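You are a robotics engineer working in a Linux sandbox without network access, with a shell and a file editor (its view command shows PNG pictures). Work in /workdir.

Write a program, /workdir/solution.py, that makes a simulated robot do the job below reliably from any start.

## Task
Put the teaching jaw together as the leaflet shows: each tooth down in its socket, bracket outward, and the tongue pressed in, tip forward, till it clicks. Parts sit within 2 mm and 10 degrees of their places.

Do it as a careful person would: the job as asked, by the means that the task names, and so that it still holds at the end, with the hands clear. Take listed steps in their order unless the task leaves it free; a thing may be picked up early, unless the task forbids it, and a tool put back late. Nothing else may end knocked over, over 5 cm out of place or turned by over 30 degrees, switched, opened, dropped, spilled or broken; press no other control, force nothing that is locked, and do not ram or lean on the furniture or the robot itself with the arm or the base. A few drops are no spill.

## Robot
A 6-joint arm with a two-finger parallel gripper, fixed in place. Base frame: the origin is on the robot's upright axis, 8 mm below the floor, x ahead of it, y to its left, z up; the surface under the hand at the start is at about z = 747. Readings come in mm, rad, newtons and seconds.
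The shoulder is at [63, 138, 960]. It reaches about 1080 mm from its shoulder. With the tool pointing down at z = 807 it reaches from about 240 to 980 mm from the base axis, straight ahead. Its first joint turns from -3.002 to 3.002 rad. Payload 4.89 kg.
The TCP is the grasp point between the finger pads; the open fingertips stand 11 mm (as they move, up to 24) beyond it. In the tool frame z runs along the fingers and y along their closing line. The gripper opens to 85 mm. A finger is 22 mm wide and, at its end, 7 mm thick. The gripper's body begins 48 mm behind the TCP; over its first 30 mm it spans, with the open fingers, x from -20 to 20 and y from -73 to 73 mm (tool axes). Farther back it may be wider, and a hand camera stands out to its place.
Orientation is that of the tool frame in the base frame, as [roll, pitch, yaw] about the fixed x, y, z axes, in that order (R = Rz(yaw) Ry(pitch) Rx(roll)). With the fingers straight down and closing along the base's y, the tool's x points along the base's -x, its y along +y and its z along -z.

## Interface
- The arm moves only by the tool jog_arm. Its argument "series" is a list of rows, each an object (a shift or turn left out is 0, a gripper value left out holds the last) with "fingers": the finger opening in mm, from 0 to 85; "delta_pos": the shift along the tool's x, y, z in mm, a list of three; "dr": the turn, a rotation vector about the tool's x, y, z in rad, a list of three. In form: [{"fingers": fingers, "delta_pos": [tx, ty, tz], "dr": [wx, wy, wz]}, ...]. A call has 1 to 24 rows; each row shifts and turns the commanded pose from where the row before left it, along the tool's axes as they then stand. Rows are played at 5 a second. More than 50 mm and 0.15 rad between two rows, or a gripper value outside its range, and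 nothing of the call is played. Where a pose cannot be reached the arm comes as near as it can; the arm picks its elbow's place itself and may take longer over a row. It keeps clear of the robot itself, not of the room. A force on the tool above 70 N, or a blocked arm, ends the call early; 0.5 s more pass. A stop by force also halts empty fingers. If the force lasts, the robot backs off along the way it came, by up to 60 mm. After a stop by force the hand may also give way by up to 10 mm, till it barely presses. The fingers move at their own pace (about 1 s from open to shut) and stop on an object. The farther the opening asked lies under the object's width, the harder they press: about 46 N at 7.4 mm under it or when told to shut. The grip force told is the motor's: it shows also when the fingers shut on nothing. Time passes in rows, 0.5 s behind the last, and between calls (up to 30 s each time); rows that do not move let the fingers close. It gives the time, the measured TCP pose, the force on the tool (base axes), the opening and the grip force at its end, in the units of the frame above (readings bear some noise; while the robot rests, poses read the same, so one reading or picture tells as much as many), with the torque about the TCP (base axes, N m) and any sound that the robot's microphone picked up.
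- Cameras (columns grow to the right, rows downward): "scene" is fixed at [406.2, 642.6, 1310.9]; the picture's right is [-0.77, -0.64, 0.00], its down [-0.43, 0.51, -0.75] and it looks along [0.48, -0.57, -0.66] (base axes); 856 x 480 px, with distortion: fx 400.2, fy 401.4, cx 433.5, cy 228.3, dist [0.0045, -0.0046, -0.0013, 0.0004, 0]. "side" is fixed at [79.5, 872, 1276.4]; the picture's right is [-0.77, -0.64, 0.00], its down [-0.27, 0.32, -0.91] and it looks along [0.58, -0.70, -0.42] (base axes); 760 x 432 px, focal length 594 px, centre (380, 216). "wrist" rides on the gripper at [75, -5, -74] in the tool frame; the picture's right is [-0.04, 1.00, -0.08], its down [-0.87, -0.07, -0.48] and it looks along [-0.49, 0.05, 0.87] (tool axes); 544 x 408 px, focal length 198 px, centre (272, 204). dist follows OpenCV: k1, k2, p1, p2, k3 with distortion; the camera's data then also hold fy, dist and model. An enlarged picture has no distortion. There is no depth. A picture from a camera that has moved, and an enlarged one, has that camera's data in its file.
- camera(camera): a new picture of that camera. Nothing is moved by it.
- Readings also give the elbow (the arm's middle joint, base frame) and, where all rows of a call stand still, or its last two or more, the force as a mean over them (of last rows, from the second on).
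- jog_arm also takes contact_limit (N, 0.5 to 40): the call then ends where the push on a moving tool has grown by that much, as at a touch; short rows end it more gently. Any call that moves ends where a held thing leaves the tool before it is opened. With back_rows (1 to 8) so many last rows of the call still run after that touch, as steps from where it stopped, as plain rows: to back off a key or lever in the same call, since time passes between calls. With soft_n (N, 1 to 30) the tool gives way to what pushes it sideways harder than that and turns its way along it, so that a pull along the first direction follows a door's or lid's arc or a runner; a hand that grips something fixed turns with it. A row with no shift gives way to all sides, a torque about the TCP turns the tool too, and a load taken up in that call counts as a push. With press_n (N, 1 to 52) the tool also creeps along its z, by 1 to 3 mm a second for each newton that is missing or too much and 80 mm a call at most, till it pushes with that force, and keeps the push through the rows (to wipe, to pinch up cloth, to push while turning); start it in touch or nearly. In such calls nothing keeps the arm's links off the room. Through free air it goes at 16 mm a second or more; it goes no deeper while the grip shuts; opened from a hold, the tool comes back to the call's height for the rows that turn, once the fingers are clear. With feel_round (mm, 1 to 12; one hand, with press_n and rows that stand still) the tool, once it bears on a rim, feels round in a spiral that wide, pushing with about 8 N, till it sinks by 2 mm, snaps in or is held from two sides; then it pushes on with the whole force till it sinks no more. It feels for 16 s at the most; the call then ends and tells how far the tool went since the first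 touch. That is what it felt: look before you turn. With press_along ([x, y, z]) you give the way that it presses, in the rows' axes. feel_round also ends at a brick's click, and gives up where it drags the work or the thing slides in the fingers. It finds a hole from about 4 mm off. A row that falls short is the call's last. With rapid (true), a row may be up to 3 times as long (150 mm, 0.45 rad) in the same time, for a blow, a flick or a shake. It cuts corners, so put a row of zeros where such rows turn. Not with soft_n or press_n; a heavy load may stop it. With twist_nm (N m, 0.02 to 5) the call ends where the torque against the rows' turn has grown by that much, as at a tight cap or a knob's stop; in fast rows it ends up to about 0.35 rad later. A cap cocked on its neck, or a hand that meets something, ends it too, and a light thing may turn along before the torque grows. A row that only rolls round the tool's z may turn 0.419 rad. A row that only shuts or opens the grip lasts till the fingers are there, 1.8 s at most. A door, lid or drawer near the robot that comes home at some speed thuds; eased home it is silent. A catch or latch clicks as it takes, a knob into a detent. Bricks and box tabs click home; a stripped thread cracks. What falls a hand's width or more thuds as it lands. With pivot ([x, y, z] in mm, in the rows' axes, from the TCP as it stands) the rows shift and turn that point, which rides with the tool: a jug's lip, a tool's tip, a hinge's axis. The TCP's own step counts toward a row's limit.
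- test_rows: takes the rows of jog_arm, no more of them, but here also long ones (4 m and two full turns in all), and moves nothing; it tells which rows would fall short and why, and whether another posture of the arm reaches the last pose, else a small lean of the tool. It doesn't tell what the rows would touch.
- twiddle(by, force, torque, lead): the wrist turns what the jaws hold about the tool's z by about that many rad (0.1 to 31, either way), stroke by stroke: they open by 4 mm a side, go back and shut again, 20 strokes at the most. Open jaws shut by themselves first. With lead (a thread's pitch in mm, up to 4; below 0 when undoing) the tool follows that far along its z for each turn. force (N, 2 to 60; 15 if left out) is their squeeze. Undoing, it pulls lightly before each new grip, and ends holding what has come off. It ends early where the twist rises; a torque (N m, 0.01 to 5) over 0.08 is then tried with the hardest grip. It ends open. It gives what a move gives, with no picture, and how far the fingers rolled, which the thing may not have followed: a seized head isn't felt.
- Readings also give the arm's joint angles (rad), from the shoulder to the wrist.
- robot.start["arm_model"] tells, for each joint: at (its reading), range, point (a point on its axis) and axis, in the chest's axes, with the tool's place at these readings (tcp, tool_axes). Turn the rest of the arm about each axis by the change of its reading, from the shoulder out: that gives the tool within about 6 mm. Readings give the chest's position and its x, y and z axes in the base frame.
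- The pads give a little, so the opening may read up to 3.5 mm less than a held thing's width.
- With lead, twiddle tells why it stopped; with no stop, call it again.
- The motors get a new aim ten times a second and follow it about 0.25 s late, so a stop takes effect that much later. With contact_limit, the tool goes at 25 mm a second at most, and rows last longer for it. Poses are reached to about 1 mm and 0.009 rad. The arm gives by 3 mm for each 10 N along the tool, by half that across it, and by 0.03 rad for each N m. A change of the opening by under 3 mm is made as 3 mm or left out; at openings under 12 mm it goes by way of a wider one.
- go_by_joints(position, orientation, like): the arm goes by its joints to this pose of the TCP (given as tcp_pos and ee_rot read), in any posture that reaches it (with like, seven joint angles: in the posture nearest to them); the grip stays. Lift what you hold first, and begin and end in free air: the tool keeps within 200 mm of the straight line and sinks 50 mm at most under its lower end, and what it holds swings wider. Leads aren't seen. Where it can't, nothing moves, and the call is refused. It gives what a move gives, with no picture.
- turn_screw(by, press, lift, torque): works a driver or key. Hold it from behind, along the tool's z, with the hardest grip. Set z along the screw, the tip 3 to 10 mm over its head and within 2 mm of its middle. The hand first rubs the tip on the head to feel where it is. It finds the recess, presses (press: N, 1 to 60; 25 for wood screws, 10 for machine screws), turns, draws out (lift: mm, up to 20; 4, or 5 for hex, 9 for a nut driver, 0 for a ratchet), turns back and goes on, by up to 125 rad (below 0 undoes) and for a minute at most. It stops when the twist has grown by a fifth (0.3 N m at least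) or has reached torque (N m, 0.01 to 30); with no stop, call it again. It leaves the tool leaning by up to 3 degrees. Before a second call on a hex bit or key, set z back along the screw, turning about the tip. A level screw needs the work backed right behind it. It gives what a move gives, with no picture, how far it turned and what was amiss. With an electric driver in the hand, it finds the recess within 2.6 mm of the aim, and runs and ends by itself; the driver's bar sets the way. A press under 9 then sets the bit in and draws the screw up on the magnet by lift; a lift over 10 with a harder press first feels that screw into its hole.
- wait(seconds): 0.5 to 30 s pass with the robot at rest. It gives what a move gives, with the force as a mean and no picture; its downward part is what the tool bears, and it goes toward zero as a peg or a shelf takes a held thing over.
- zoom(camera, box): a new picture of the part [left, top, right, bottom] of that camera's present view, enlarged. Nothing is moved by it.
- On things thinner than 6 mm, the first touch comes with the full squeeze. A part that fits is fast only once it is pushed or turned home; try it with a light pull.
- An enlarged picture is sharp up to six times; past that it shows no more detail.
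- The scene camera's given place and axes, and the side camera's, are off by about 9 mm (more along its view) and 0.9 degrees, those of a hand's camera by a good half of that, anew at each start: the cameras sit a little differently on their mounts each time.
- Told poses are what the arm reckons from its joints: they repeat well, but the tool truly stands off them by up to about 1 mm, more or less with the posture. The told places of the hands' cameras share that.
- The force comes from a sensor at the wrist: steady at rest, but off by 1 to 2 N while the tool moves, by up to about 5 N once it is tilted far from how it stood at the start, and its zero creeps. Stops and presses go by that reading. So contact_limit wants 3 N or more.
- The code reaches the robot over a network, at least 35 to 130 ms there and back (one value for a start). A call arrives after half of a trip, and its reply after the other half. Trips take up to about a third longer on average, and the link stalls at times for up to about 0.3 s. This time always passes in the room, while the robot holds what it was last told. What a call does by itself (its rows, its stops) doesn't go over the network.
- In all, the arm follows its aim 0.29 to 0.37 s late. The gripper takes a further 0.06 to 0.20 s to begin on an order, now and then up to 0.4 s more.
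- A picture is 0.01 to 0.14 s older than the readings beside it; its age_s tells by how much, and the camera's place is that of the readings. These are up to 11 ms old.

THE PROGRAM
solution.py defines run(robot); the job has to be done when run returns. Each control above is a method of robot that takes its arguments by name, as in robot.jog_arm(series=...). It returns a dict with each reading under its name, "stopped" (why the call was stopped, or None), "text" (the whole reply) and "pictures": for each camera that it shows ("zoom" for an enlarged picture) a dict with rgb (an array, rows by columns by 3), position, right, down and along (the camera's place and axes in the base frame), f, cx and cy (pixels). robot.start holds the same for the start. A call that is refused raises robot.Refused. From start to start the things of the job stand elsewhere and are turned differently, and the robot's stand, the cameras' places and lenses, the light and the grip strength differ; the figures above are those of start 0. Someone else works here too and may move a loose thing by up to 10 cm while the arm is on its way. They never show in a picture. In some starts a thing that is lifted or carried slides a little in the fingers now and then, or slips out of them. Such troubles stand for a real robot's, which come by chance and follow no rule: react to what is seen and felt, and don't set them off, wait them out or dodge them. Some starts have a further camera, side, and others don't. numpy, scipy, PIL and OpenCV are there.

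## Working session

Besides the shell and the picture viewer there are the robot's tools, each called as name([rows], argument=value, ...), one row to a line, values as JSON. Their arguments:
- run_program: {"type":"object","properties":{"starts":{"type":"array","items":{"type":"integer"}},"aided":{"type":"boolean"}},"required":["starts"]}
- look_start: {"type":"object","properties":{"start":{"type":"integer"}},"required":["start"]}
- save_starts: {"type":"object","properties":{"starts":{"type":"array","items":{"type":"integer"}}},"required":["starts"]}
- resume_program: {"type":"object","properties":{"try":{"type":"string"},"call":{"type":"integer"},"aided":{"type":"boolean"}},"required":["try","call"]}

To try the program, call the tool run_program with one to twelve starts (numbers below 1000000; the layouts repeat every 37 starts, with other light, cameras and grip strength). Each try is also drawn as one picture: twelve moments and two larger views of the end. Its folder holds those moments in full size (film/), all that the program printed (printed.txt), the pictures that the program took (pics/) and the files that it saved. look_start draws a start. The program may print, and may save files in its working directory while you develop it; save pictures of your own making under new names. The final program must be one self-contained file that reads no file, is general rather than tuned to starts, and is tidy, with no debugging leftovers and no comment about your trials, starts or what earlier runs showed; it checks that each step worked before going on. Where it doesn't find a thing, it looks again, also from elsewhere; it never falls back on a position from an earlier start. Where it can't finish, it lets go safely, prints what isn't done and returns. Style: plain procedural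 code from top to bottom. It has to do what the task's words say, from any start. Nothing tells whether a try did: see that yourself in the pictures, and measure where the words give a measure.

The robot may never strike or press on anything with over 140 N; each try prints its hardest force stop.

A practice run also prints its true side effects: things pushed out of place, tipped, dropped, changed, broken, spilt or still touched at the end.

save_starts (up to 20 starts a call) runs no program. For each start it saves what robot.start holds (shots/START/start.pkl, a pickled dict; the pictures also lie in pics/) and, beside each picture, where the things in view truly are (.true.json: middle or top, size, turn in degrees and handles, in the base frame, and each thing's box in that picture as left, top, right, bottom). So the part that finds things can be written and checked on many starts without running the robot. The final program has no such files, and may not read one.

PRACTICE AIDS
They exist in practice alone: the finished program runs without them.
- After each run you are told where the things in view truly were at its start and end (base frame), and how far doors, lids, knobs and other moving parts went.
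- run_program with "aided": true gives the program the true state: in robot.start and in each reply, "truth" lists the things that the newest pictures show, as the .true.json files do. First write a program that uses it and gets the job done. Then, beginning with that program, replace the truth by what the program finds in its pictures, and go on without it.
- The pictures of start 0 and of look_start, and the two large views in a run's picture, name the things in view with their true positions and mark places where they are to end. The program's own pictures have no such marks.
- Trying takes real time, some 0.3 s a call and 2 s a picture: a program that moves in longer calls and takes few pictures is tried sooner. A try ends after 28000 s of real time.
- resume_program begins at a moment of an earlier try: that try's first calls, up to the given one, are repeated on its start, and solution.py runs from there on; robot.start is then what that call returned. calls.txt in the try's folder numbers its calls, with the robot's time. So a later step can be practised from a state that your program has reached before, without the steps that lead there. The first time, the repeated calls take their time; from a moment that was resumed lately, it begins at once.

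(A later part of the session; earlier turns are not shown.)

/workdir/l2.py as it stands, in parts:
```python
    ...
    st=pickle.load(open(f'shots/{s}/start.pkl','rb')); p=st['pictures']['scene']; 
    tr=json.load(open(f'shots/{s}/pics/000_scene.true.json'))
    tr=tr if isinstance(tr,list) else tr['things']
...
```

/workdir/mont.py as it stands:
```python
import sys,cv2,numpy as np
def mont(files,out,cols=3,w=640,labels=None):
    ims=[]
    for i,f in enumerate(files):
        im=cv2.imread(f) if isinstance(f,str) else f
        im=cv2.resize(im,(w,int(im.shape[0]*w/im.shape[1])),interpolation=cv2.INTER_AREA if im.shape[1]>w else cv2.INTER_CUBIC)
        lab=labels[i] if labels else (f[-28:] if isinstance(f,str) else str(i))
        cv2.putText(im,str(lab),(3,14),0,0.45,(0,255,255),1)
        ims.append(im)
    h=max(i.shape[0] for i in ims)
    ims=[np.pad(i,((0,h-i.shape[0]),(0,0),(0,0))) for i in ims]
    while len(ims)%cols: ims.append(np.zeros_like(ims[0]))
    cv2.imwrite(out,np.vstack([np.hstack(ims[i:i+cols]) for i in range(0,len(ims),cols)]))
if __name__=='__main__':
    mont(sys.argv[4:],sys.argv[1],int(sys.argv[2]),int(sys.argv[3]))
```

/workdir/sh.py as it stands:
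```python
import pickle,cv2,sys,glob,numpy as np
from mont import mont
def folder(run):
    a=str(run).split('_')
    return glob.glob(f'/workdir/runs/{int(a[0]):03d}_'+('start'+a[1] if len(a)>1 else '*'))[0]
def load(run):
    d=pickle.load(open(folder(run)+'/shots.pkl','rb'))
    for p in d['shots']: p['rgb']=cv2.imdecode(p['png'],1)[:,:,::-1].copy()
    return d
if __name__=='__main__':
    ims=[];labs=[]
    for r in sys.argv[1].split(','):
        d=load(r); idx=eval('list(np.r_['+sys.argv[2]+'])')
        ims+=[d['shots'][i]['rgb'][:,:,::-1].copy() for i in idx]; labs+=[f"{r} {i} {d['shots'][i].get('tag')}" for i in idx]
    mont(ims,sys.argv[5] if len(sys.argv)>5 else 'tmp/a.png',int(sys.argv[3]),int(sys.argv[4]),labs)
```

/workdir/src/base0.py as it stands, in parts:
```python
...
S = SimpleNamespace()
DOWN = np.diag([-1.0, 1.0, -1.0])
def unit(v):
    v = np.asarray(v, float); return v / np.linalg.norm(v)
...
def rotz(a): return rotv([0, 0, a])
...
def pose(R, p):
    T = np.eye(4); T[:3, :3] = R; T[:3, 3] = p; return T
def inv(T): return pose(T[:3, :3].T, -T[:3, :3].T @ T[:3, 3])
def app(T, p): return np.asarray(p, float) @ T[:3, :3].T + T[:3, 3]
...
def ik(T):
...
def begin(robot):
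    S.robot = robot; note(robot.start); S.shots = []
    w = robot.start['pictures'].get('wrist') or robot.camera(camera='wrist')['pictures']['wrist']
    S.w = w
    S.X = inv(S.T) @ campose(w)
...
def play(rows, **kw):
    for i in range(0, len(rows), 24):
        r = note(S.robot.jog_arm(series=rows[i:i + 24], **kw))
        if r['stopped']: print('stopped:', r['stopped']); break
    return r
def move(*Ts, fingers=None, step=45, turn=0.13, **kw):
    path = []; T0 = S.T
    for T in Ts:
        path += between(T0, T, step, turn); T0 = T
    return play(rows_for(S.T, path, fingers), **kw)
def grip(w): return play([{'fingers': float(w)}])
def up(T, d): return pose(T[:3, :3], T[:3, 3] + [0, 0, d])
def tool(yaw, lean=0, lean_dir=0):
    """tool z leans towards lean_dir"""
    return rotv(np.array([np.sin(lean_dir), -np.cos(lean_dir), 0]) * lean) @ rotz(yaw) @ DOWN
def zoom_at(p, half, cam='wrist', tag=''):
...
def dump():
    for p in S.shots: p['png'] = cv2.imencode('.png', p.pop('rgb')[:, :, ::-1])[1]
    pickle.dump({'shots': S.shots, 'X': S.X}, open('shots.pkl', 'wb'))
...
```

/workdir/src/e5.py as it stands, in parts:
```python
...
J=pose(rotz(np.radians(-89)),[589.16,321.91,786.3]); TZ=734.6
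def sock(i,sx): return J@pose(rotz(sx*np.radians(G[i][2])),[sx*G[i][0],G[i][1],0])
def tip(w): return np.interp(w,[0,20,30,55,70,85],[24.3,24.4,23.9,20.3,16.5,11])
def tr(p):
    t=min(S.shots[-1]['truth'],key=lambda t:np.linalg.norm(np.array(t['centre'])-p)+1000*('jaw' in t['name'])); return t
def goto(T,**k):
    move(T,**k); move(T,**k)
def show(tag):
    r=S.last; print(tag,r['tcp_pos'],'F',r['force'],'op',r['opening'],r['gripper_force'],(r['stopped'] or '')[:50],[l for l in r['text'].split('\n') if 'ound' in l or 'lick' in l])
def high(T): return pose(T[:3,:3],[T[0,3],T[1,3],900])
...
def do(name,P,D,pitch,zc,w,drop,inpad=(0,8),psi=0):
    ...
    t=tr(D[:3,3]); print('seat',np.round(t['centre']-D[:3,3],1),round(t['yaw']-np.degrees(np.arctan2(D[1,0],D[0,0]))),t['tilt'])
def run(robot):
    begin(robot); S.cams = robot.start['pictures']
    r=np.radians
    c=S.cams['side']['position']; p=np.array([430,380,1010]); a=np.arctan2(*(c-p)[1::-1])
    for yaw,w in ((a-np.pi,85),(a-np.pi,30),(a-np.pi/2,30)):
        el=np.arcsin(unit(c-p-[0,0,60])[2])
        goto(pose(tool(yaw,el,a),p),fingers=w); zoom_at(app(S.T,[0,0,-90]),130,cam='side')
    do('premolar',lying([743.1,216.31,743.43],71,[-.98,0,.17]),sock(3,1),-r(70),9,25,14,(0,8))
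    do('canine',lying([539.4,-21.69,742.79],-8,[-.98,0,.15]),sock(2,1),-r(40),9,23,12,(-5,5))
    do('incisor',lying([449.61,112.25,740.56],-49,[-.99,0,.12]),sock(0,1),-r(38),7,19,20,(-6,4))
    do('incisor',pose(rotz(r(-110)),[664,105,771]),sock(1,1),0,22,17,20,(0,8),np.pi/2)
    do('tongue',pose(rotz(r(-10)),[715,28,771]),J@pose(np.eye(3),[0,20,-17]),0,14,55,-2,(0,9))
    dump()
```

View /workdir/tmp/a.png

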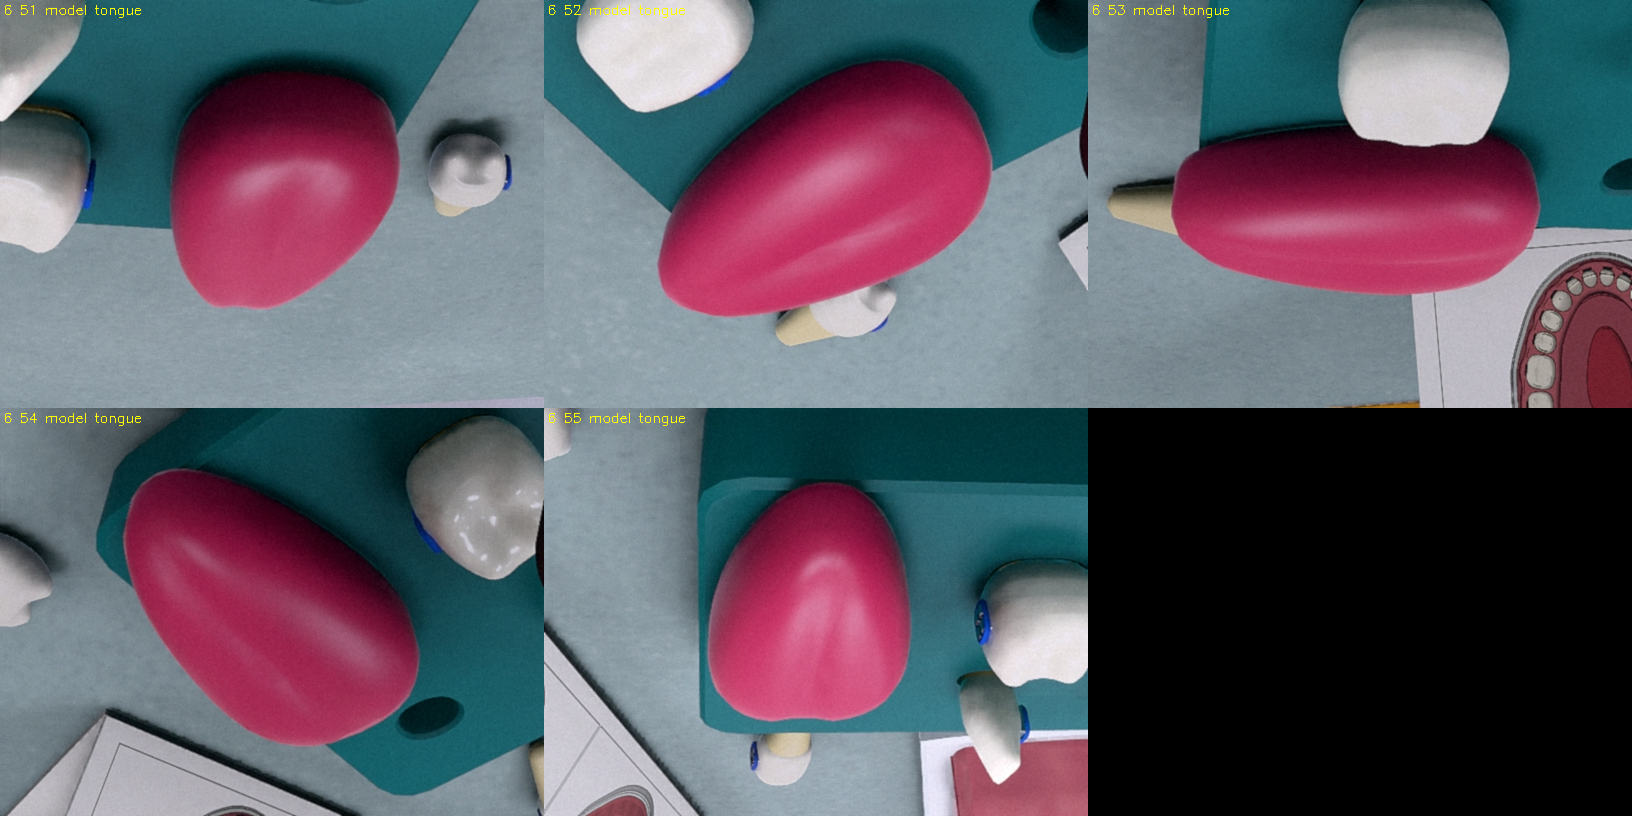

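```bash
cd /workdir && python3 - <<'EOF'
src=open('src/e5.py').read()
head=src[:src.index('def run(robot)')]
open('src/e6.py','w').write(head+'''
def run(robot):
    begin(robot); S.cams = robot.start['pictures']; r=np.radians
    T0=robot.start['truth']
    t=[t for t in T0 if t['name']=='large molar' and t['centre'][1]<200][0]; print(t)
    do('large molar',pose(rotz(r(t['yaw'])),[t['centre'][0],t['centre'][1],770.5]),sock(5,1),0,14,35,10,(0,8),np.pi/2)
    # press on the molar
    D=sock(5,1)
    goto(pose(DOWN,D[:3,3]+[0,0,60]),fingers=0); move(up(S.T,-20),step=3,contact_limit=4); show('touch')
    for i in range(4): play([{'delta_pos':[0,0,3]}]); show('press')
    move(up(S.T,50)); zoom_at(D[:3,3]+[0,0,10],45,tag='molar'); print(tr(D[:3,3]))
    P=pose(rotz(r(-10)),[715,28,770.5]); Gr=pose(DOWN@rotz(np.pi/2),[0,12,3+tip(55)])
    if abs(ik(J@Gr)[5])>2.5: Gr=Gr@pose(rotz(np.pi),[0,0,0])
    A=P@Gr; move(high(S.T),high(A),up(A,40),fingers=68); move(up(A,3),step=5,contact_limit=8); move(A,contact_limit=8); show('at'); grip(45); show('grip')
    for i in range(3): move(up(S.T,5)); show('lift')
    move(high(A)); zoom_at(app(S.T@inv(Gr),[0,0,10]),65,tag='held'); print(tr(S.T[:3,3]))
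    c=S.cams['side']['position']; p=np.array([430,380,1010]); a=np.arctan2(*(c-p)[1::-1])
    for yaw in (a-np.pi,a-np.pi/2):
        el=np.arcsin(unit(c-p)[2])
        goto(pose(tool(yaw,el,a),p)); zoom_at(app(S.T,[0,0,15]),60,cam='side',tag='side')
    D=J@pose(np.eye(3),[0,20,-17]); B=D@Gr
    move(high(B),up(B,45)); move(up(B,45)); zoom_at(app(S.T@inv(Gr),[0,0,10]),65,tag='held'); print(tr(S.T[:3,3]))
    dump()
''')
EOF
cat src/base0.py src/e6.py > solution.py
```

```text
(no output)
```

run_program(starts=[11], aided=true)

```text
start 11: the program ran to its end; ended at 61 s after 42 calls; force stops 0; side effects: none; picture: runs/010_start11/film.png
truly, at the start (base frame, mm): teaching jaw middle [587.0, 322.0, 760.0], turned -89.0 degrees; incisor middle [780.0, 587.0, 741.0], turned 165.0 degrees; incisor middle [619.0, 645.0, 741.0], turned -130.0 degrees; incisor middle [450.0, 111.0, 741.0], turned -25.0 degrees; incisor middle [664.0, 105.0, 772.0], turned -110.0 degrees; canine tooth middle [643.0, 565.0, 775.0], turned -107.0 degrees; canine tooth middle [543.0, -23.0, 743.0], turned -7.0 degrees; premolar middle [584.0, 554.0, 770.0], turned 105.0 degrees; premolar middle [786.0, -32.0, 743.0], turned 66.0 degrees; premolar middle [655.0, 504.0, 770.0], turned 101.0 degrees; premolar middle [743.0, 216.0, 743.0], turned 43.0 degrees; large molar middle [421.0, 452.0, 760.0], turned 155.0 degrees; large molar middle [653.0, 43.0, 769.0], turned 80.0 degrees; small molar middle [605.0, 115.0, 768.0], turned 86.0 degrees; small molar middle [596.0, 493.0, 769.0], turned -68.0 degrees; model tongue middle [715.0, 28.0, 778.0], turned -10.0 degrees
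truly, at the end (base frame, mm): teaching jaw middle [587.0, 322.0, 760.0], turned -89.0 degrees; incisor middle [780.0, 587.0, 741.0], turned 165.0 degrees; incisor middle [619.0, 645.0, 741.0], turned -130.0 degrees; incisor middle [450.0, 111.0, 741.0], turned -25.0 degrees; incisor middle [665.0, 104.0, 771.0], turned -105.0 degrees; canine tooth middle [643.0, 565.0, 775.0], turned -107.0 degrees; canine tooth middle [543.0, -23.0, 743.0], turned -7.0 degrees; premolar middle [584.0, 554.0, 770.0], turned 105.0 degrees; premolar middle [786.0, -32.0, 743.0], turned 66.0 degrees; premolar middle [655.0, 504.0, 770.0], turned 101.0 degrees; premolar middle [743.0, 216.0, 743.0], turned 43.0 degrees; large molar middle [421.0, 452.0, 760.0], turned 155.0 degrees; large molar middle [611.0, 245.0, 785.0], turned -11.0 degrees; small molar middle [605.0, 115.0, 768.0], turned 85.0 degrees; small molar middle [596.0, 493.0, 769.0], turned -68.0 degrees; model tongue middle [715.0, 28.0, 786.0], turned -11.0 degrees
{'name': 'large molar', 'centre': [653.0, 43.0, 769.0], 'size': [35.0, 32.0, 52.0], 'yaw': 80.0, 'tilt': 0, 'foot_top_z': [743.0, 794.0]}
== large molar 1.9534671771891834 41.89999999999998
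at [652.9, 42.9, 799.5] F [0.1, -0.2, 0.1] op 49.2 0.0  []
grip [652.9, 43.1, 799.7] F [0.1, -0.6, 0.6] op 34.5 47.7  []
held [-0.1 -0.2 42.7] 0 0
down [612.2, 246.0, 825.1] F [0.2, 0.0, -0.3] op 34.5 47.5  []
  dz [ 0.1 -0.2  9.6]
seat [-1.1 -1.2 -1.3] 0 0
stopped: stopped in row 7: the force on the tool changed by as much as was asked; the commanded pose now lies on the row's line, as far along as the tool got
touch [613.5, 246.4, 834.8] F [-0.3, -0.2, 0.8] op 0.0 39.3 stopped in row 7: the force on the tool changed by []
press [613.2, 247.0, 834.6] F [-0.1, 0.2, 6.4] op 0.0 39.3  []
press [613.5, 246.7, 834.6] F [-0.3, 0.3, 13.1] op 0.0 39.9  []
press [613.6, 246.7, 834.6] F [-2.3, -0.1, 20.1] op 0.0 39.7  []
press [613.7, 246.8, 834.5] F [-3.4, -0.3, 26.5] op 0.0 39.7  []
{'name': 'large molar', 'centre': [611.0, 246.0, 785.0], 'size': [35.0, 32.0, 52.0], 'yaw': -11.0, 'tilt': 0, 'foot_top_z': [759.0, 811.0]}
at [716.6, 40.7, 794.1] F [0.3, -0.9, 0.4] op 68.1 0.1  []
grip [716.8, 40.6, 794.3] F [1.3, -0.9, 1.0] op 54.7 42.6  []
lift [716.5, 40.8, 798.8] F [-0.2, -0.5, -1.4] op 54.7 42.9  []
lift [716.6, 40.9, 803.7] F [0.3, 0.1, -1.4] op 54.7 42.3  []
lift [716.6, 40.9, 808.7] F [0.0, -0.5, -1.5] op 54.7 41.7  []
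stopped: stopped in row 3: the held thing left the tool; the commanded pose is now the measured one
{'name': 'model tongue', 'centre': [717.0, 28.0, 786.0], 'size': [55.0, 95.0, 40.0], 'yaw': -11.0, 'tilt': 12, 'foot_top_z': [755.0, 818.0]}
{'name': 'large molar', 'centre': [611.0, 245.0, 785.0], 'size': [35.0, 32.0, 52.0], 'yaw': -11.0, 'tilt': 0, 'foot_top_z': [759.0, 811.0]}
```

```bash
cd /workdir && cat runs/010_start11/calls.txt | cut -c1-200 | sed -n 22,40p; ls runs/010_start11/film; python3 sh.py 10 4:6 2 544
```

```text
22 30.7 s jog_arm
23 31.9 s jog_arm
24 32.0 s zoom
25 35.6 s jog_arm
26 38.0 s jog_arm
27 39.0 s jog_arm
28 40.6 s jog_arm
29 41.6 s jog_arm
30 42.6 s jog_arm
31 43.7 s jog_arm
32 45.0 s jog_arm
33 45.2 s zoom
34 48.2 s jog_arm
35 49.2 s jog_arm
36 49.3 s zoom
37 52.7 s jog_arm
38 53.7 s jog_arm
39 53.9 s zoom
40 59.5 s jog_arm
00_0s.png
01_7s.png
02_14s.png
03_20s.png
04_27s.png
05_32s.png
06_32s.png
07_38s.png
08_44s.png
09_49s.png
10_59s.png
11_61s.png
```

View /workdir/runs/010_start11/film.png

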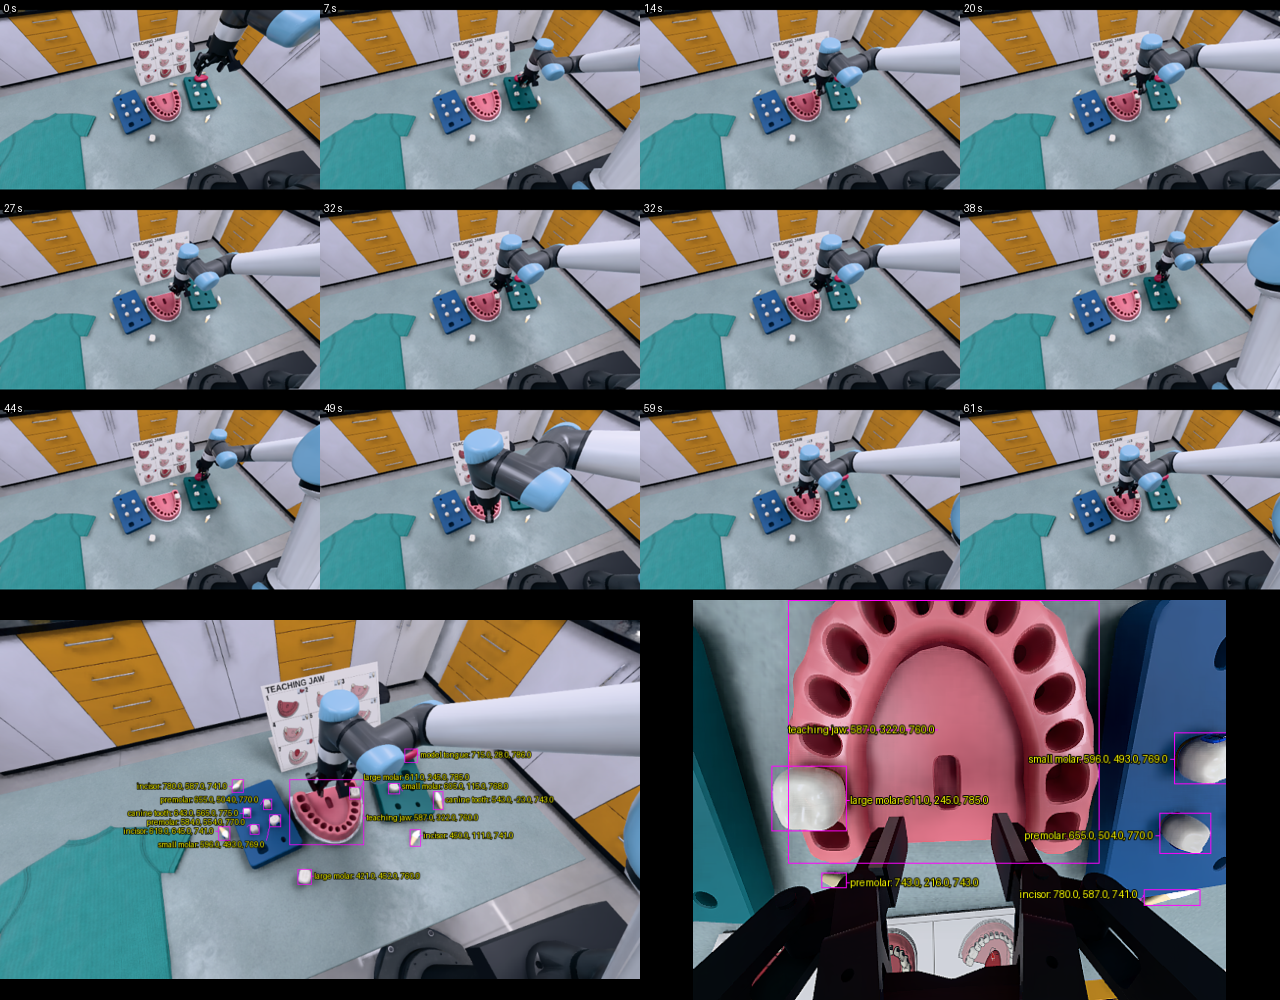

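```bash
cd /workdir && python3 - <<'EOF'
src=open('src/e6.py').read()
head=src[:src.index('def run(robot)')]
open('src/e7.py','w').write(head+'''
def run(robot):
    begin(robot); r=np.radians; S.cams={k:robot.camera(camera=k)['pictures'][k] for k in ('side','scene')}
    P=pose(rotz(r(-10)),[715,28,770.5]); Gr=pose(DOWN@rotz(np.pi/2),[0,12,3+tip(55)])
    if abs(ik(J@Gr)[5])>2.5: Gr=Gr@pose(rotz(np.pi),[0,0,0])
    A=P@Gr
    for i in range(6): move(up(S.T,15)); show('lift'); zoom_at(app(S.T@inv(Gr),[0,0,10]),65,tag='held'); print(tr(S.T[:3,3]))
    c=S.cams['side']['position']; p=np.array([430,380,1010]); a=np.arctan2(*(c-p)[1::-1])
    for yaw in (a-np.pi,a-np.pi/2):
        el=np.arcsin(unit(c-p)[2])
        goto(pose(tool(yaw,el,a),p)); zoom_at(app(S.T,[0,0,15]),60,cam='side',tag='side')
    D=J@pose(np.eye(3),[0,20,-17]); B=D@Gr
    move(high(B),up(B,45)); move(up(B,45)); zoom_at(app(S.T@inv(Gr),[0,0,10]),65,tag='held'); print(tr(S.T[:3,3]))
    dump()
''')
EOF
cat src/base0.py src/e7.py > solution.py
```

```text
(no output)
```

resume_program(try="010_start11", call=31, aided=true)

```text
start 11: the program ran to its end; ended at 67 s after 24 calls; force stops 0; side effects: none; picture: runs/011_start11/film.png
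truly, at the start (base frame, mm): teaching jaw middle [587.0, 322.0, 760.0], turned -89.0 degrees; incisor middle [780.0, 587.0, 741.0], turned 165.0 degrees; incisor middle [619.0, 645.0, 741.0], turned -130.0 degrees; incisor middle [450.0, 111.0, 741.0], turned -25.0 degrees; incisor middle [664.0, 105.0, 772.0], turned -110.0 degrees; canine tooth middle [643.0, 565.0, 775.0], turned -107.0 degrees; canine tooth middle [543.0, -23.0, 743.0], turned -7.0 degrees; premolar middle [584.0, 554.0, 770.0], turned 105.0 degrees; premolar middle [786.0, -32.0, 743.0], turned 66.0 degrees; premolar middle [655.0, 504.0, 770.0], turned 101.0 degrees; premolar middle [743.0, 216.0, 743.0], turned 43.0 degrees; large molar middle [421.0, 452.0, 760.0], turned 155.0 degrees; large molar middle [653.0, 43.0, 769.0], turned 80.0 degrees; small molar middle [605.0, 115.0, 768.0], turned 86.0 degrees; small molar middle [596.0, 493.0, 769.0], turned -68.0 degrees; model tongue middle [715.0, 28.0, 778.0], turned -10.0 degrees
truly, at the end (base frame, mm): teaching jaw middle [587.0, 322.0, 760.0], turned -89.0 degrees; incisor middle [780.0, 587.0, 741.0], turned 165.0 degrees; incisor middle [619.0, 645.0, 741.0], turned -130.0 degrees; incisor middle [450.0, 111.0, 741.0], turned -25.0 degrees; incisor middle [665.0, 104.0, 771.0], turned -105.0 degrees; canine tooth middle [643.0, 565.0, 775.0], turned -107.0 degrees; canine tooth middle [543.0, -23.0, 743.0], turned -7.0 degrees; premolar middle [584.0, 554.0, 770.0], turned 105.0 degrees; premolar middle [786.0, -32.0, 743.0], turned 66.0 degrees; premolar middle [655.0, 504.0, 770.0], turned 101.0 degrees; premolar middle [743.0, 216.0, 743.0], turned 43.0 degrees; large molar middle [421.0, 452.0, 760.0], turned 155.0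 degrees; large molar middle [611.0, 245.0, 785.0], turned -11.0 degrees; small molar middle [605.0, 115.0, 768.0], turned 85.0 degrees; small molar middle [596.0, 493.0, 769.0], turned -68.0 degrees; model tongue middle [715.0, 28.0, 778.0], turned -11.0 degrees
stopped: stopped in row 1: the held thing left the tool; the commanded pose is now the measured one
lift [716.3, 40.8, 824.4] F [0.0, -0.4, -0.6] op 45.3 0.0 stopped in row 1: the held thing left the tool; th []
{'name': 'model tongue', 'centre': [715.0, 28.0, 778.0], 'size': [55.0, 95.0, 40.0], 'yaw': -11.0, 'tilt': 0, 'foot_top_z': [757.0, 798.0]}
lift [716.5, 40.7, 839.4] F [0.1, -0.3, -0.4] op 45.3 0.1  []
{'name': 'model tongue', 'centre': [715.0, 28.0, 778.0], 'size': [55.0, 95.0, 40.0], 'yaw': -11.0, 'tilt': 0, 'foot_top_z': [757.0, 798.0]}
lift [716.3, 40.8, 854.1] F [-0.4, -0.7, -0.4] op 45.3 0.0  []
{'name': 'model tongue', 'centre': [715.0, 28.0, 778.0], 'size': [55.0, 95.0, 40.0], 'yaw': -11.0, 'tilt': 0, 'foot_top_z': [757.0, 798.0]}
lift [716.3, 40.8, 869.1] F [-0.2, -0.4, -1.1] op 45.3 0.1  []
{'name': 'model tongue', 'centre': [715.0, 28.0, 778.0], 'size': [55.0, 95.0, 40.0], 'yaw': -11.0, 'tilt': 0, 'foot_top_z': [757.0, 798.0]}
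lift [716.4, 40.8, 884.4] F [0.0, -0.3, -0.3] op 45.3 0.1  []
{'name': 'model tongue', 'centre': [715.0, 28.0, 778.0], 'size': [55.0, 95.0, 40.0], 'yaw': -11.0, 'tilt': 0, 'foot_top_z': [757.0, 798.0]}
lift [716.4, 40.8, 899.0] F [-0.1, -0.1, -0.6] op 45.3 0.0  []
{'name': 'model tongue', 'centre': [715.0, 28.0, 778.0], 'size': [55.0, 95.0, 40.0], 'yaw': -11.0, 'tilt': 0, 'foot_top_z': [757.0, 798.0]}
{'name': 'large molar', 'centre': [611.0, 245.0, 785.0], 'size': [35.0, 32.0, 52.0], 'yaw': -11.0, 'tilt': 0, 'foot_top_z': [759.0, 811.0]}
```

```bash
cd /workdir && python3 - <<'EOF'
src=open('src/e6.py').read()
head=src[:src.index('def run(robot)')]
open('src/e7.py','w').write(head+'''
def run(robot):
    begin(robot); r=np.radians; S.cams={k:robot.camera(camera=k)['pictures'][k] for k in ('side','scene')}
    P=pose(rotz(r(-10)),[715,28,770.5]); Gr=pose(DOWN@rotz(np.pi/2),[0,12,3+tip(55)])
    if abs(ik(J@Gr)[5])>2.5: Gr=Gr@pose(rotz(np.pi),[0,0,0])
    A=P@Gr
    move(up(S.T,15)); move(up(A,40),fingers=68); move(up(A,3),step=5,contact_limit=8); move(A,contact_limit=8); show('at'); grip(45); show('grip')
    move(up(A,40),step=15); move(high(A)); show('lift'); zoom_at(app(S.T@inv(Gr),[0,0,10]),65,tag='held'); print(tr(S.T[:3,3]))
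    c=S.cams['side']['position']; p=np.array([430,380,1010]); a=np.arctan2(*(c-p)[1::-1])
    for yaw in (a-np.pi,a-np.pi/2):
        el=np.arcsin(unit(c-p)[2])
        goto(pose(tool(yaw,el,a),p)); zoom_at(app(S.T,[0,0,15]),60,cam='side',tag='side')
    D=J@pose(np.eye(3),[0,20,-17]); B=D@Gr
    move(high(B),up(B,45)); move(up(B,45)); zoom_at(app(S.T@inv(Gr),[0,0,10]),65,tag='held'); print(tr(S.T[:3,3]))
    dump()
''')
EOF
cat src/base0.py src/e7.py > solution.py
```

```text
(no output)
```

resume_program(try="010_start11", call=31, aided=true)

```text
start 11: the program ran to its end; ended at 70 s after 20 calls; force stops 0; side effects: none; picture: runs/012_start11/film.png
truly, at the start (base frame, mm): teaching jaw middle [587.0, 322.0, 760.0], turned -89.0 degrees; incisor middle [780.0, 587.0, 741.0], turned 165.0 degrees; incisor middle [619.0, 645.0, 741.0], turned -130.0 degrees; incisor middle [450.0, 111.0, 741.0], turned -25.0 degrees; incisor middle [664.0, 105.0, 772.0], turned -110.0 degrees; canine tooth middle [643.0, 565.0, 775.0], turned -107.0 degrees; canine tooth middle [543.0, -23.0, 743.0], turned -7.0 degrees; premolar middle [584.0, 554.0, 770.0], turned 105.0 degrees; premolar middle [786.0, -32.0, 743.0], turned 66.0 degrees; premolar middle [655.0, 504.0, 770.0], turned 101.0 degrees; premolar middle [743.0, 216.0, 743.0], turned 43.0 degrees; large molar middle [421.0, 452.0, 760.0], turned 155.0 degrees; large molar middle [653.0, 43.0, 769.0], turned 80.0 degrees; small molar middle [605.0, 115.0, 768.0], turned 86.0 degrees; small molar middle [596.0, 493.0, 769.0], turned -68.0 degrees; model tongue middle [715.0, 28.0, 778.0], turned -10.0 degrees
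truly, at the end (base frame, mm): teaching jaw middle [587.0, 322.0, 760.0], turned -89.0 degrees; incisor middle [780.0, 587.0, 741.0], turned 165.0 degrees; incisor middle [619.0, 645.0, 741.0], turned -130.0 degrees; incisor middle [450.0, 111.0, 741.0], turned -25.0 degrees; incisor middle [665.0, 104.0, 771.0], turned -105.0 degrees; canine tooth middle [643.0, 565.0, 775.0], turned -107.0 degrees; canine tooth middle [543.0, -23.0, 743.0], turned -7.0 degrees; premolar middle [584.0, 554.0, 770.0], turned 105.0 degrees; premolar middle [786.0, -32.0, 743.0], turned 66.0 degrees; premolar middle [655.0, 504.0, 770.0], turned 101.0 degrees; premolar middle [743.0, 216.0, 743.0], turned 43.0 degrees; large molar middle [421.0, 452.0, 760.0], turned 155.0 degrees; large molar middle [611.0, 246.0, 785.0], turned -11.0 degrees; small molar middle [605.0, 115.0, 768.0], turned 85.0 degrees; small molar middle [596.0, 493.0, 769.0], turned -68.0 degrees; model tongue middle [468.0, 248.0, 755.0], turned -152.0 degrees
stopped: stopped in row 1: the held thing left the tool; the commanded pose is now the measured one
at [717.3, 39.8, 793.8] F [0.1, -0.4, 0.3] op 68.1 0.1  []
grip [717.3, 39.8, 794.0] F [-0.1, -0.1, 0.5] op 54.7 42.3  []
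lift [716.8, 40.7, 900.3] F [0.3, -0.1, -1.3] op 54.7 42.5  []
{'name': 'model tongue', 'centre': [715.0, 28.0, 884.0], 'size': [55.0, 95.0, 40.0], 'yaw': -10.0, 'tilt': 0, 'foot_top_z': [864.0, 905.0]}
stopped: stopped in row 5: the held thing left the tool; the commanded pose is now the measured one
{'name': 'large molar', 'centre': [611.0, 246.0, 785.0], 'size': [35.0, 32.0, 52.0], 'yaw': -11.0, 'tilt': 0, 'foot_top_z': [759.0, 811.0]}
```

```bash
cd /workdir && python3 sh.py 12 0:4 2 700; cat runs/012_start11/calls.txt | tail -3
```

```text
49 68.8 s jog_arm
50 69.8 s jog_arm
51 69.9 s zoom
```

View /workdir/tmp/a.png

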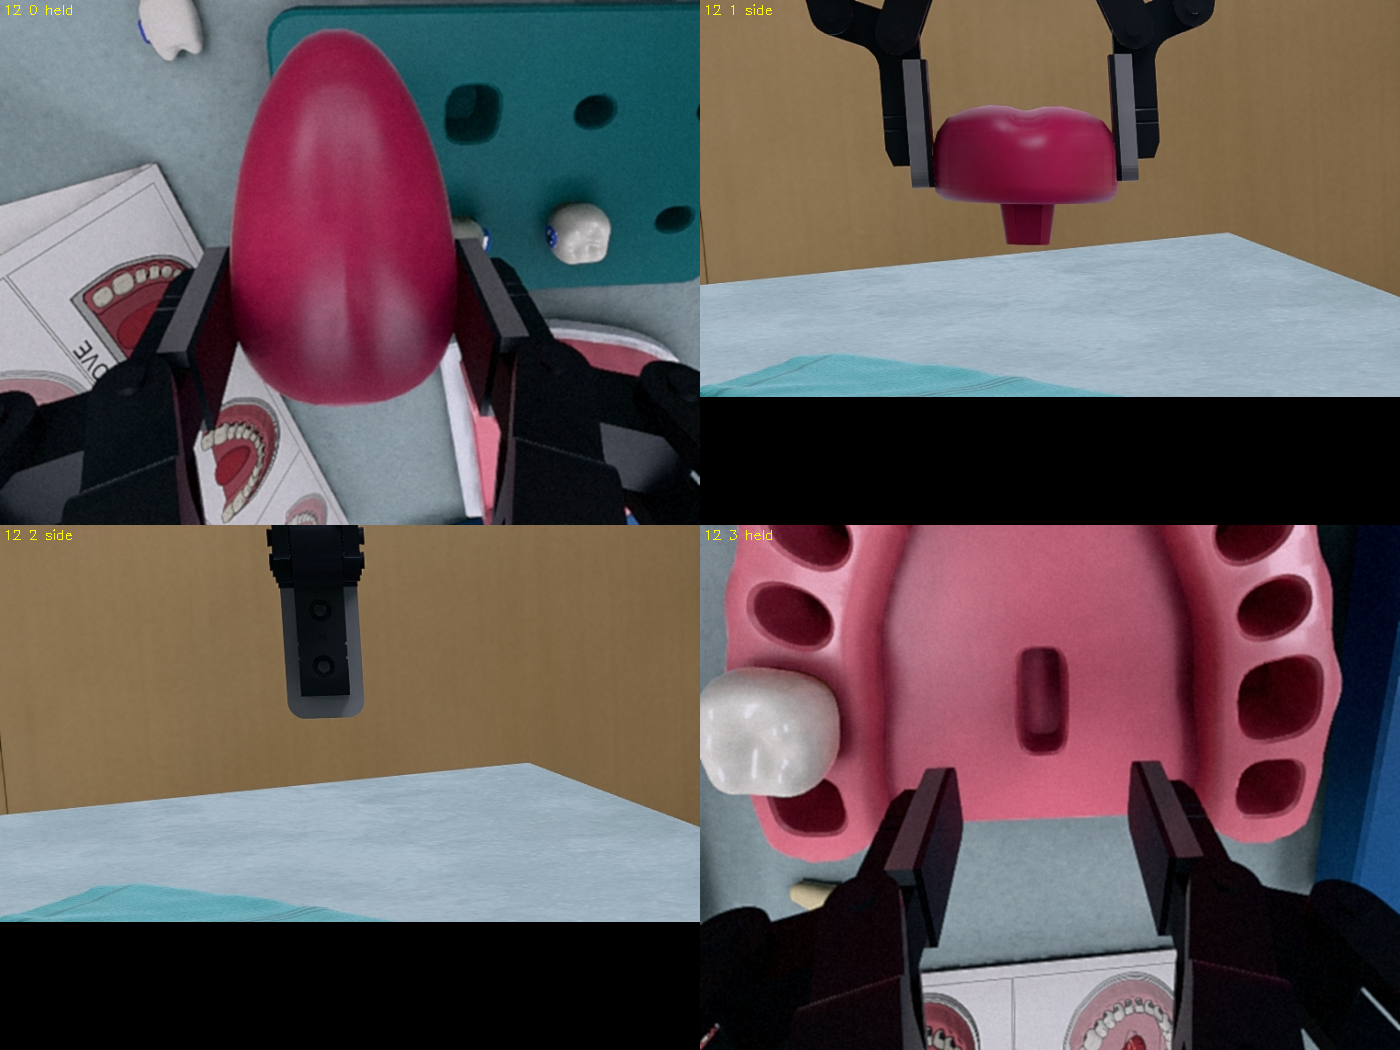

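```bash
cd /workdir && cat runs/012_start11/calls.txt | tail -22
```

```text
30 42.6 s jog_arm
31 43.7 s jog_arm
32 43.8 s camera
33 44.0 s camera
34 44.1 s camera
35 45.4 s jog_arm
36 47.1 s jog_arm
37 49.5 s jog_arm
38 50.5 s jog_arm
39 52.1 s jog_arm
40 53.5 s jog_arm
41 54.7 s jog_arm
42 54.8 s zoom
43 57.8 s jog_arm
44 58.8 s jog_arm
45 58.9 s zoom
46 60.6 s jog_arm
47 63.0 s jog_arm
48 63.2 s zoom
49 68.8 s jog_arm
50 69.8 s jog_arm
51 69.9 s zoom
```

```bash
cd /workdir && python3 - <<'EOF'
import json,numpy as np
for s in range(37):
    tr=json.load(open(f'shots/{s}/pics/000_scene.true.json')); tr=tr if isinstance(tr,list) else tr['things']
    t=[t for t in tr if 'tongue' in t['name']]
    if t: t=t[0]; print(s,[int(x) for x in t['centre'][:2]],int(t['yaw']),t['tilt'],int(t['foot_top_z'][0]-tr[0]['foot_top_z'][0]),end=' | ')
src=open('src/e6.py').read()
head=src[:src.index('def run(robot)')]
open('src/e7.py','w').write(head+'''
def run(robot):
    begin(robot); r=np.radians; S.cams=robot.start['pictures']
    T0=robot.start['truth']; jw=T0[0]; t=[t for t in T0 if 'tongue' in t['name']][0]; s=jw['size'][0]/225; tz=jw['foot_top_z'][0]
    J=pose(rotz(r(jw['yaw'])),jw['centre'])@pose(np.eye(3),[0,1.8*s,25.9*s])
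    P=pose(rotz(r(t['yaw'])),np.r_[t['centre'][:2],tz+35.7*s]); Gr=pose(DOWN@rotz(np.pi/2),[0,10,3+tip(55*s)])
    G2=Gr@pose(rotz(np.pi),[0,0,0]); cost=lambda g:max(abs(ik(J@g)[5]),abs(ik(P@g)[5]))
    Gr=min([Gr,G2],key=cost); A=P@Gr; w=55*s
    move(high(A),up(A,40),fingers=w+7); move(up(A,3),step=5,contact_limit=8); move(A,contact_limit=8); grip(w-10); show('grip')
    move(up(A,40),step=15); move(high(A)); zoom_at(app(S.T@inv(Gr),[0,0,10]),65,tag='held')
    c=S.cams['side']['position']; p=np.array([430,380,1010]); a=np.arctan2(*(c-p)[1::-1])
    for yaw in (a-np.pi/2,):
        el=np.arcsin(unit(c-p)[2])
        goto(pose(tool(yaw,el,a),p)); zoom_at(app(S.T,[0,0,15]),60,cam='side',tag='side')
    D=J@pose(np.eye(3),[0,20*s,-17*s]); B=D@Gr
    move(high(B),up(B,25)); move(up(B,25)); zoom_at(app(S.T@inv(Gr),[0,0,10]),65,tag='held')
    move(up(B,-2),step=4,contact_limit=6); show('down'); print(S.T[2,3]-B[2,3])
    dump()
''')
EOF
cat src/base0.py src/e7.py > solution.py
```

```text
0 [826, -21] 13 0 23 | 1 [869, 51] 176 0 22 | 2 [782, 55] -5 0 22 | 3 [822, -9] -34 0 23 | 4 [825, 125] 20 0 22 | 5 [843, 38] 6 0 22 | 6 [727, 87] -173 0 22 | 7 [771, 86] 12 0 20 | 8 [874, 26] 14 0 23 | 9 [806, -53] 1 0 22 | 10 [758, 181] 18 0 23 | 11 [715, 28] -10 0 22 | 12 [808, -90] -36 0 23 | 13 [833, -88] 177 0 21 | 14 [807, 47] 164 0 21 | 15 [790, 96] 175 0 23 | 16 [808, -33] 10 0 21 | 17 [723, 66] 174 0 21 | 18 [791, 13] 162 0 23 | 19 [840, 18] 174 0 21 | 20 [821, 151] 4 0 22 | 21 [800, 32] 179 0 22 | 22 [750, 77] 27 0 23 | 23 [764, -31] 168 0 23 | 24 [808, -42] 171 0 23 | 25 [823, 52] 179 0 20 | 26 [831, 62] 175 0 21 | 27 [710, 86] -180 0 22 | 28 [873, 37] -173 0 21 | 29 [752, 18] -176 0 23 | 30 [739, 116] 169 0 22 | 31 [839, 32] -174 0 22 | 32 [783, -13] -164 0 21 | 33 [817, 20]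 180 0 22 | 34 [786, 24] 8 0 23 | 35 [826, -35] -1 0 22 | 36 [820, 109] 4 0 23 | 
```

run_program(starts=[6,17,23,29], aided=true)

```text
start 6: the program ran to its end; ended at 21 s after 14 calls; force stops 0; side effects: tj tongue is still touched; picture: runs/013_start6/film.png
truly, at the start (base frame, mm): teaching jaw middle [582.0, 335.0, 773.0], turned -173.0 degrees; incisor middle [415.0, 507.0, 754.0], turned -112.0 degrees; incisor middle [639.0, 693.0, 754.0], turned 32.0 degrees; incisor middle [463.0, 187.0, 754.0], turned -42.0 degrees; incisor middle [660.0, 142.0, 783.0], turned 106.0 degrees; canine tooth middle [605.0, 575.0, 786.0], turned -77.0 degrees; canine tooth middle [610.0, 75.0, 787.0], turned -111.0 degrees; premolar middle [548.0, 572.0, 782.0], turned -92.0 degrees; premolar middle [488.0, 156.0, 756.0], turned -109.0 degrees; premolar middle [608.0, 516.0, 784.0], turned 78.0 degrees; premolar middle [727.0, 399.0, 756.0], turned 48.0 degrees; large molar middle [491.0, 569.0, 781.0], turned 93.0 degrees; large molar middle [667.0, 83.0, 782.0], turned 108.0 degrees; small molar middle [603.0, 134.0, 780.0], turned -77.0 degrees; small molar middle [551.0, 513.0, 781.0], turned -96.0 degrees; model tongue middle [727.0, 87.0, 789.0], turned -173.0 degrees
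truly, at the end (base frame, mm): teaching jaw middle [582.0, 335.0, 773.0], turned -173.0 degrees; incisor middle [415.0, 507.0, 754.0], turned -112.0 degrees; incisor middle [639.0, 693.0, 754.0], turned 32.0 degrees; incisor middle [463.0, 187.0, 754.0], turned -42.0 degrees; incisor middle [660.0, 142.0, 783.0], turned 102.0 degrees; canine tooth middle [605.0, 575.0, 786.0], turned -77.0 degrees; canine tooth middle [610.0, 75.0, 787.0], turned -111.0 degrees; premolar middle [548.0, 572.0, 782.0], turned -92.0 degrees; premolar middle [488.0, 156.0, 756.0], turned -109.0 degrees; premolar middle [608.0, 516.0, 784.0], turned 78.0 degrees; premolar middle [727.0, 399.0, 756.0], turned 48.0 degrees; large molar middle [491.0, 569.0, 781.0], turned 93.0 degrees; large molar middle [667.0, 83.0, 782.0], turned 107.0 degrees; small molar middle [603.0, 134.0, 780.0], turned -77.0 degrees; small molar middle [551.0, 513.0, 781.0], turned -96.0 degrees; model tongue middle [584.0, 314.0, 802.0], turned -172.0 degrees
grip [728.7, 76.9, 806.3] F [0.5, -0.1, 1.5] op 52.5 41.5  []
stopped: stopped in row 6: the force on the tool changed by as much as was asked; the commanded pose now lies on the row's line, as far along as the tool got
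down [585.5, 304.4, 817.4] F [0.1, -0.1, -0.5] op 52.5 40.9 stopped in row 6: the force on the tool changed by []
12.24791111111108

start 17: the program ran to its end; ended at 22 s after 14 calls; force stops 0; side effects: tj tongue is still touched; picture: runs/013_start17/film.png
truly, at the start (base frame, mm): teaching jaw middle [654.0, 350.0, 769.0], turned -86.0 degrees; incisor middle [559.0, 448.0, 751.0], turned 87.0 degrees; incisor middle [777.0, 671.0, 751.0], turned -179.0 degrees; incisor middle [687.0, 212.0, 751.0], turned 67.0 degrees; incisor middle [672.0, 133.0, 779.0], turned 84.0 degrees; canine tooth middle [725.0, 604.0, 783.0], turned 57.0 degrees; canine tooth middle [611.0, 83.0, 782.0], turned -103.0 degrees; premolar middle [672.0, 620.0, 778.0], turned 74.0 degrees; premolar middle [800.0, 66.0, 753.0], turned 31.0 degrees; premolar middle [709.0, 550.0, 779.0], turned -132.0 degrees; premolar middle [776.0, 222.0, 753.0], turned 38.0 degrees; large molar middle [619.0, 635.0, 777.0], turned 74.0 degrees; large molar middle [666.0, 77.0, 778.0], turned -105.0 degrees; small molar middle [617.0, 140.0, 777.0], turned 65.0 degrees; small molar middle [656.0, 565.0, 777.0], turned -116.0 degrees; model tongue middle [723.0, 66.0, 785.0], turned 174.0 degrees
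truly, at the end (base frame, mm): teaching jaw middle [654.0, 350.0, 769.0], turned -86.0 degrees; incisor middle [559.0, 448.0, 751.0], turned 87.0 degrees; incisor middle [777.0, 671.0, 751.0], turned -179.0 degrees; incisor middle [687.0, 212.0, 751.0], turned 67.0 degrees; incisor middle [672.0, 133.0, 779.0], turned 84.0 degrees; canine tooth middle [725.0, 604.0, 783.0], turned 57.0 degrees; canine tooth middle [611.0, 83.0, 782.0], turned -103.0 degrees; premolar middle [672.0, 620.0, 778.0], turned 74.0 degrees; premolar middle [800.0, 66.0, 753.0], turned 31.0 degrees; premolar middle [709.0, 550.0, 779.0], turned -132.0 degrees; premolar middle [776.0, 222.0, 753.0], turned 38.0 degrees; large molar middle [619.0, 635.0, 777.0], turned 74.0 degrees; large molar middle [666.0, 77.0, 778.0], turned -103.0 degrees; small molar middle [617.0, 140.0, 778.0], turned 66.0 degrees; small molar middle [656.0, 565.0, 777.0], turned -116.0 degrees; model tongue middle [673.0, 351.0, 797.0], turned -87.0 degrees
grip [721.7, 55.9, 802.9] F [0.6, -0.4, 0.6] op 50.4 51.4  []
stopped: stopped in row 5: the force on the tool changed by as much as was asked; the commanded pose now lies on the row's line, as far along as the tool got
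down [683.7, 351.8, 817.3] F [0.6, 0.2, 0.4] op 49.7 48.1 stopped in row 5: the force on the tool changed by []
16.187111111111108

start 23: the program ran to its end; ended at 23 s after 14 calls; force stops 0; side effects: tj tongue is still touched; picture: runs/013_start23/film.png
truly, at the start (base frame, mm): teaching jaw middle [591.0, 249.0, 768.0], turned 177.0 degrees; incisor middle [881.0, 521.0, 748.0], turned -74.0 degrees; incisor middle [788.0, 516.0, 778.0], turned 79.0 degrees; incisor middle [530.0, 93.0, 748.0], turned -113.0 degrees; incisor middle [715.0, 47.0, 778.0], turned 78.0 degrees; canine tooth middle [729.0, 528.0, 782.0], turned 51.0 degrees; canine tooth middle [644.0, -3.0, 783.0], turned -73.0 degrees; premolar middle [669.0, 540.0, 777.0], turned 83.0 degrees; premolar middle [597.0, 71.0, 779.0], turned -129.0 degrees; premolar middle [716.0, 467.0, 777.0], turned 82.0 degrees; premolar middle [807.0, 133.0, 750.0], turned -53.0 degrees; large molar middle [505.0, 425.0, 768.0], turned 119.0 degrees; large molar middle [703.0, -15.0, 778.0], turned 66.0 degrees; small molar middle [656.0, 59.0, 776.0], turned 79.0 degrees; small molar middle [657.0, 479.0, 776.0], turned 168.0 degrees; model tongue middle [764.0, -31.0, 785.0], turned 168.0 degrees
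truly, at the end (base frame, mm): teaching jaw middle [591.0, 249.0, 768.0], turned 177.0 degrees; incisor middle [881.0, 521.0, 748.0], turned -74.0 degrees; incisor middle [788.0, 516.0, 778.0], turned 79.0 degrees; incisor middle [530.0, 93.0, 748.0], turned -113.0 degrees; incisor middle [715.0, 47.0, 778.0], turned 78.0 degrees; canine tooth middle [729.0, 528.0, 782.0], turned 51.0 degrees; canine tooth middle [644.0, -3.0, 783.0], turned -73.0 degrees; premolar middle [669.0, 540.0, 777.0], turned 83.0 degrees; premolar middle [597.0, 71.0, 780.0], turned -130.0 degrees; premolar middle [716.0, 467.0, 777.0], turned 82.0 degrees; premolar middle [807.0, 133.0, 750.0], turned -53.0 degrees; large molar middle [505.0, 425.0, 768.0], turned 119.0 degrees; large molar middle [703.0, -15.0, 778.0], turned 69.0 degrees; small molar middle [656.0, 59.0, 776.0], turned 79.0 degrees; small molar middle [657.0, 479.0, 776.0], turned 168.0 degrees; model tongue middle [590.0, 226.0, 798.0], turned 177.0 degrees
grip [761.9, -40.8, 801.7] F [1.2, 0.3, 0.4] op 54.7 46.4  []
stopped: stopped in row 6: the force on the tool changed by as much as was asked; the commanded pose now lies on the row's line, as far along as the tool got
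down [589.9, 216.9, 813.1] F [-0.6, 0.6, -1.2] op 54.7 46.2 stopped in row 6: the force on the tool changed by []
12.900000000000091

start 29: the program ran to its end; ended at 30 s after 16 calls; force stops 0; side effects: tj tongue is still touched; picture: runs/013_start29/film.png
truly, at the start (base frame, mm): teaching jaw middle [683.0, 247.0, 772.0], turned -178.0 degrees; incisor middle [654.0, 387.0, 752.0], turned 63.0 degrees; incisor middle [677.0, 644.0, 752.0], turned -45.0 degrees; incisor middle [570.0, 9.0, 782.0], turned 94.0 degrees; incisor middle [685.0, 80.0, 783.0], turned -93.0 degrees; canine tooth middle [664.0, 546.0, 786.0], turned 66.0 degrees; canine tooth middle [630.0, 14.0, 785.0], turned 91.0 degrees; premolar middle [604.0, 544.0, 781.0], turned 93.0 degrees; premolar middle [770.0, -52.0, 755.0], turned -52.0 degrees; premolar middle [665.0, 484.0, 781.0], turned -81.0 degrees; premolar middle [758.0, 404.0, 755.0], turned -147.0 degrees; large molar middle [521.0, 391.0, 772.0], turned -10.0 degrees; large molar middle [689.0, 18.0, 782.0], turned -63.0 degrees; small molar middle [625.0, 75.0, 780.0], turned -94.0 degrees; small molar middle [606.0, 482.0, 780.0], turned 1.0 degrees; model tongue middle [752.0, 18.0, 789.0], turned -176.0 degrees
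truly, at the end (base frame, mm): teaching jaw middle [683.0, 247.0, 772.0], turned -178.0 degrees; incisor middle [654.0, 387.0, 752.0], turned 63.0 degrees; incisor middle [677.0, 644.0, 752.0], turned -45.0 degrees; incisor middle [570.0, 9.0, 782.0], turned 94.0 degrees; incisor middle [685.0, 80.0, 782.0], turned -92.0 degrees; canine tooth middle [664.0, 546.0, 786.0], turned 66.0 degrees; canine tooth middle [630.0, 14.0, 785.0], turned 91.0 degrees; premolar middle [604.0, 544.0, 781.0], turned 93.0 degrees; premolar middle [770.0, -52.0, 755.0], turned -51.0 degrees; premolar middle [665.0, 484.0, 781.0], turned -81.0 degrees; premolar middle [758.0, 404.0, 755.0], turned -147.0 degrees; large molar middle [521.0, 391.0, 772.0], turned -10.0 degrees; large molar middle [689.0, 18.0, 783.0], turned -64.0 degrees; small molar middle [625.0, 75.0, 780.0], turned -93.0 degrees; small molar middle [606.0, 482.0, 780.0], turned 1.0 degrees; model tongue middle [684.0, 217.0, 791.0], turned -179.0 degrees
grip [752.9, 8.4, 804.9] F [-1.4, 0.0, 0.5] op 54.2 54.0  []
stopped: stopped in row 1: the held thing left the tool; the commanded pose is now the measured one
stopped: stopped in row 3: the force on the tool changed by as much as was asked; the commanded pose now lies on the row's line, as far along as the tool got
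down [683.7, 216.0, 825.9] F [-0.5, 1.0, 1.1] op 44.8 2.7 stopped in row 3: the force on the tool changed by []
21.70871111111103
```

```bash
cd /workdir && python3 sh.py 13_6,13_23 0:3 3 560; cat runs/013_start23/calls.txt | tail -3
```

```text
12 20.7 s jog_arm
13 20.8 s zoom
14 22.5 s jog_arm
```

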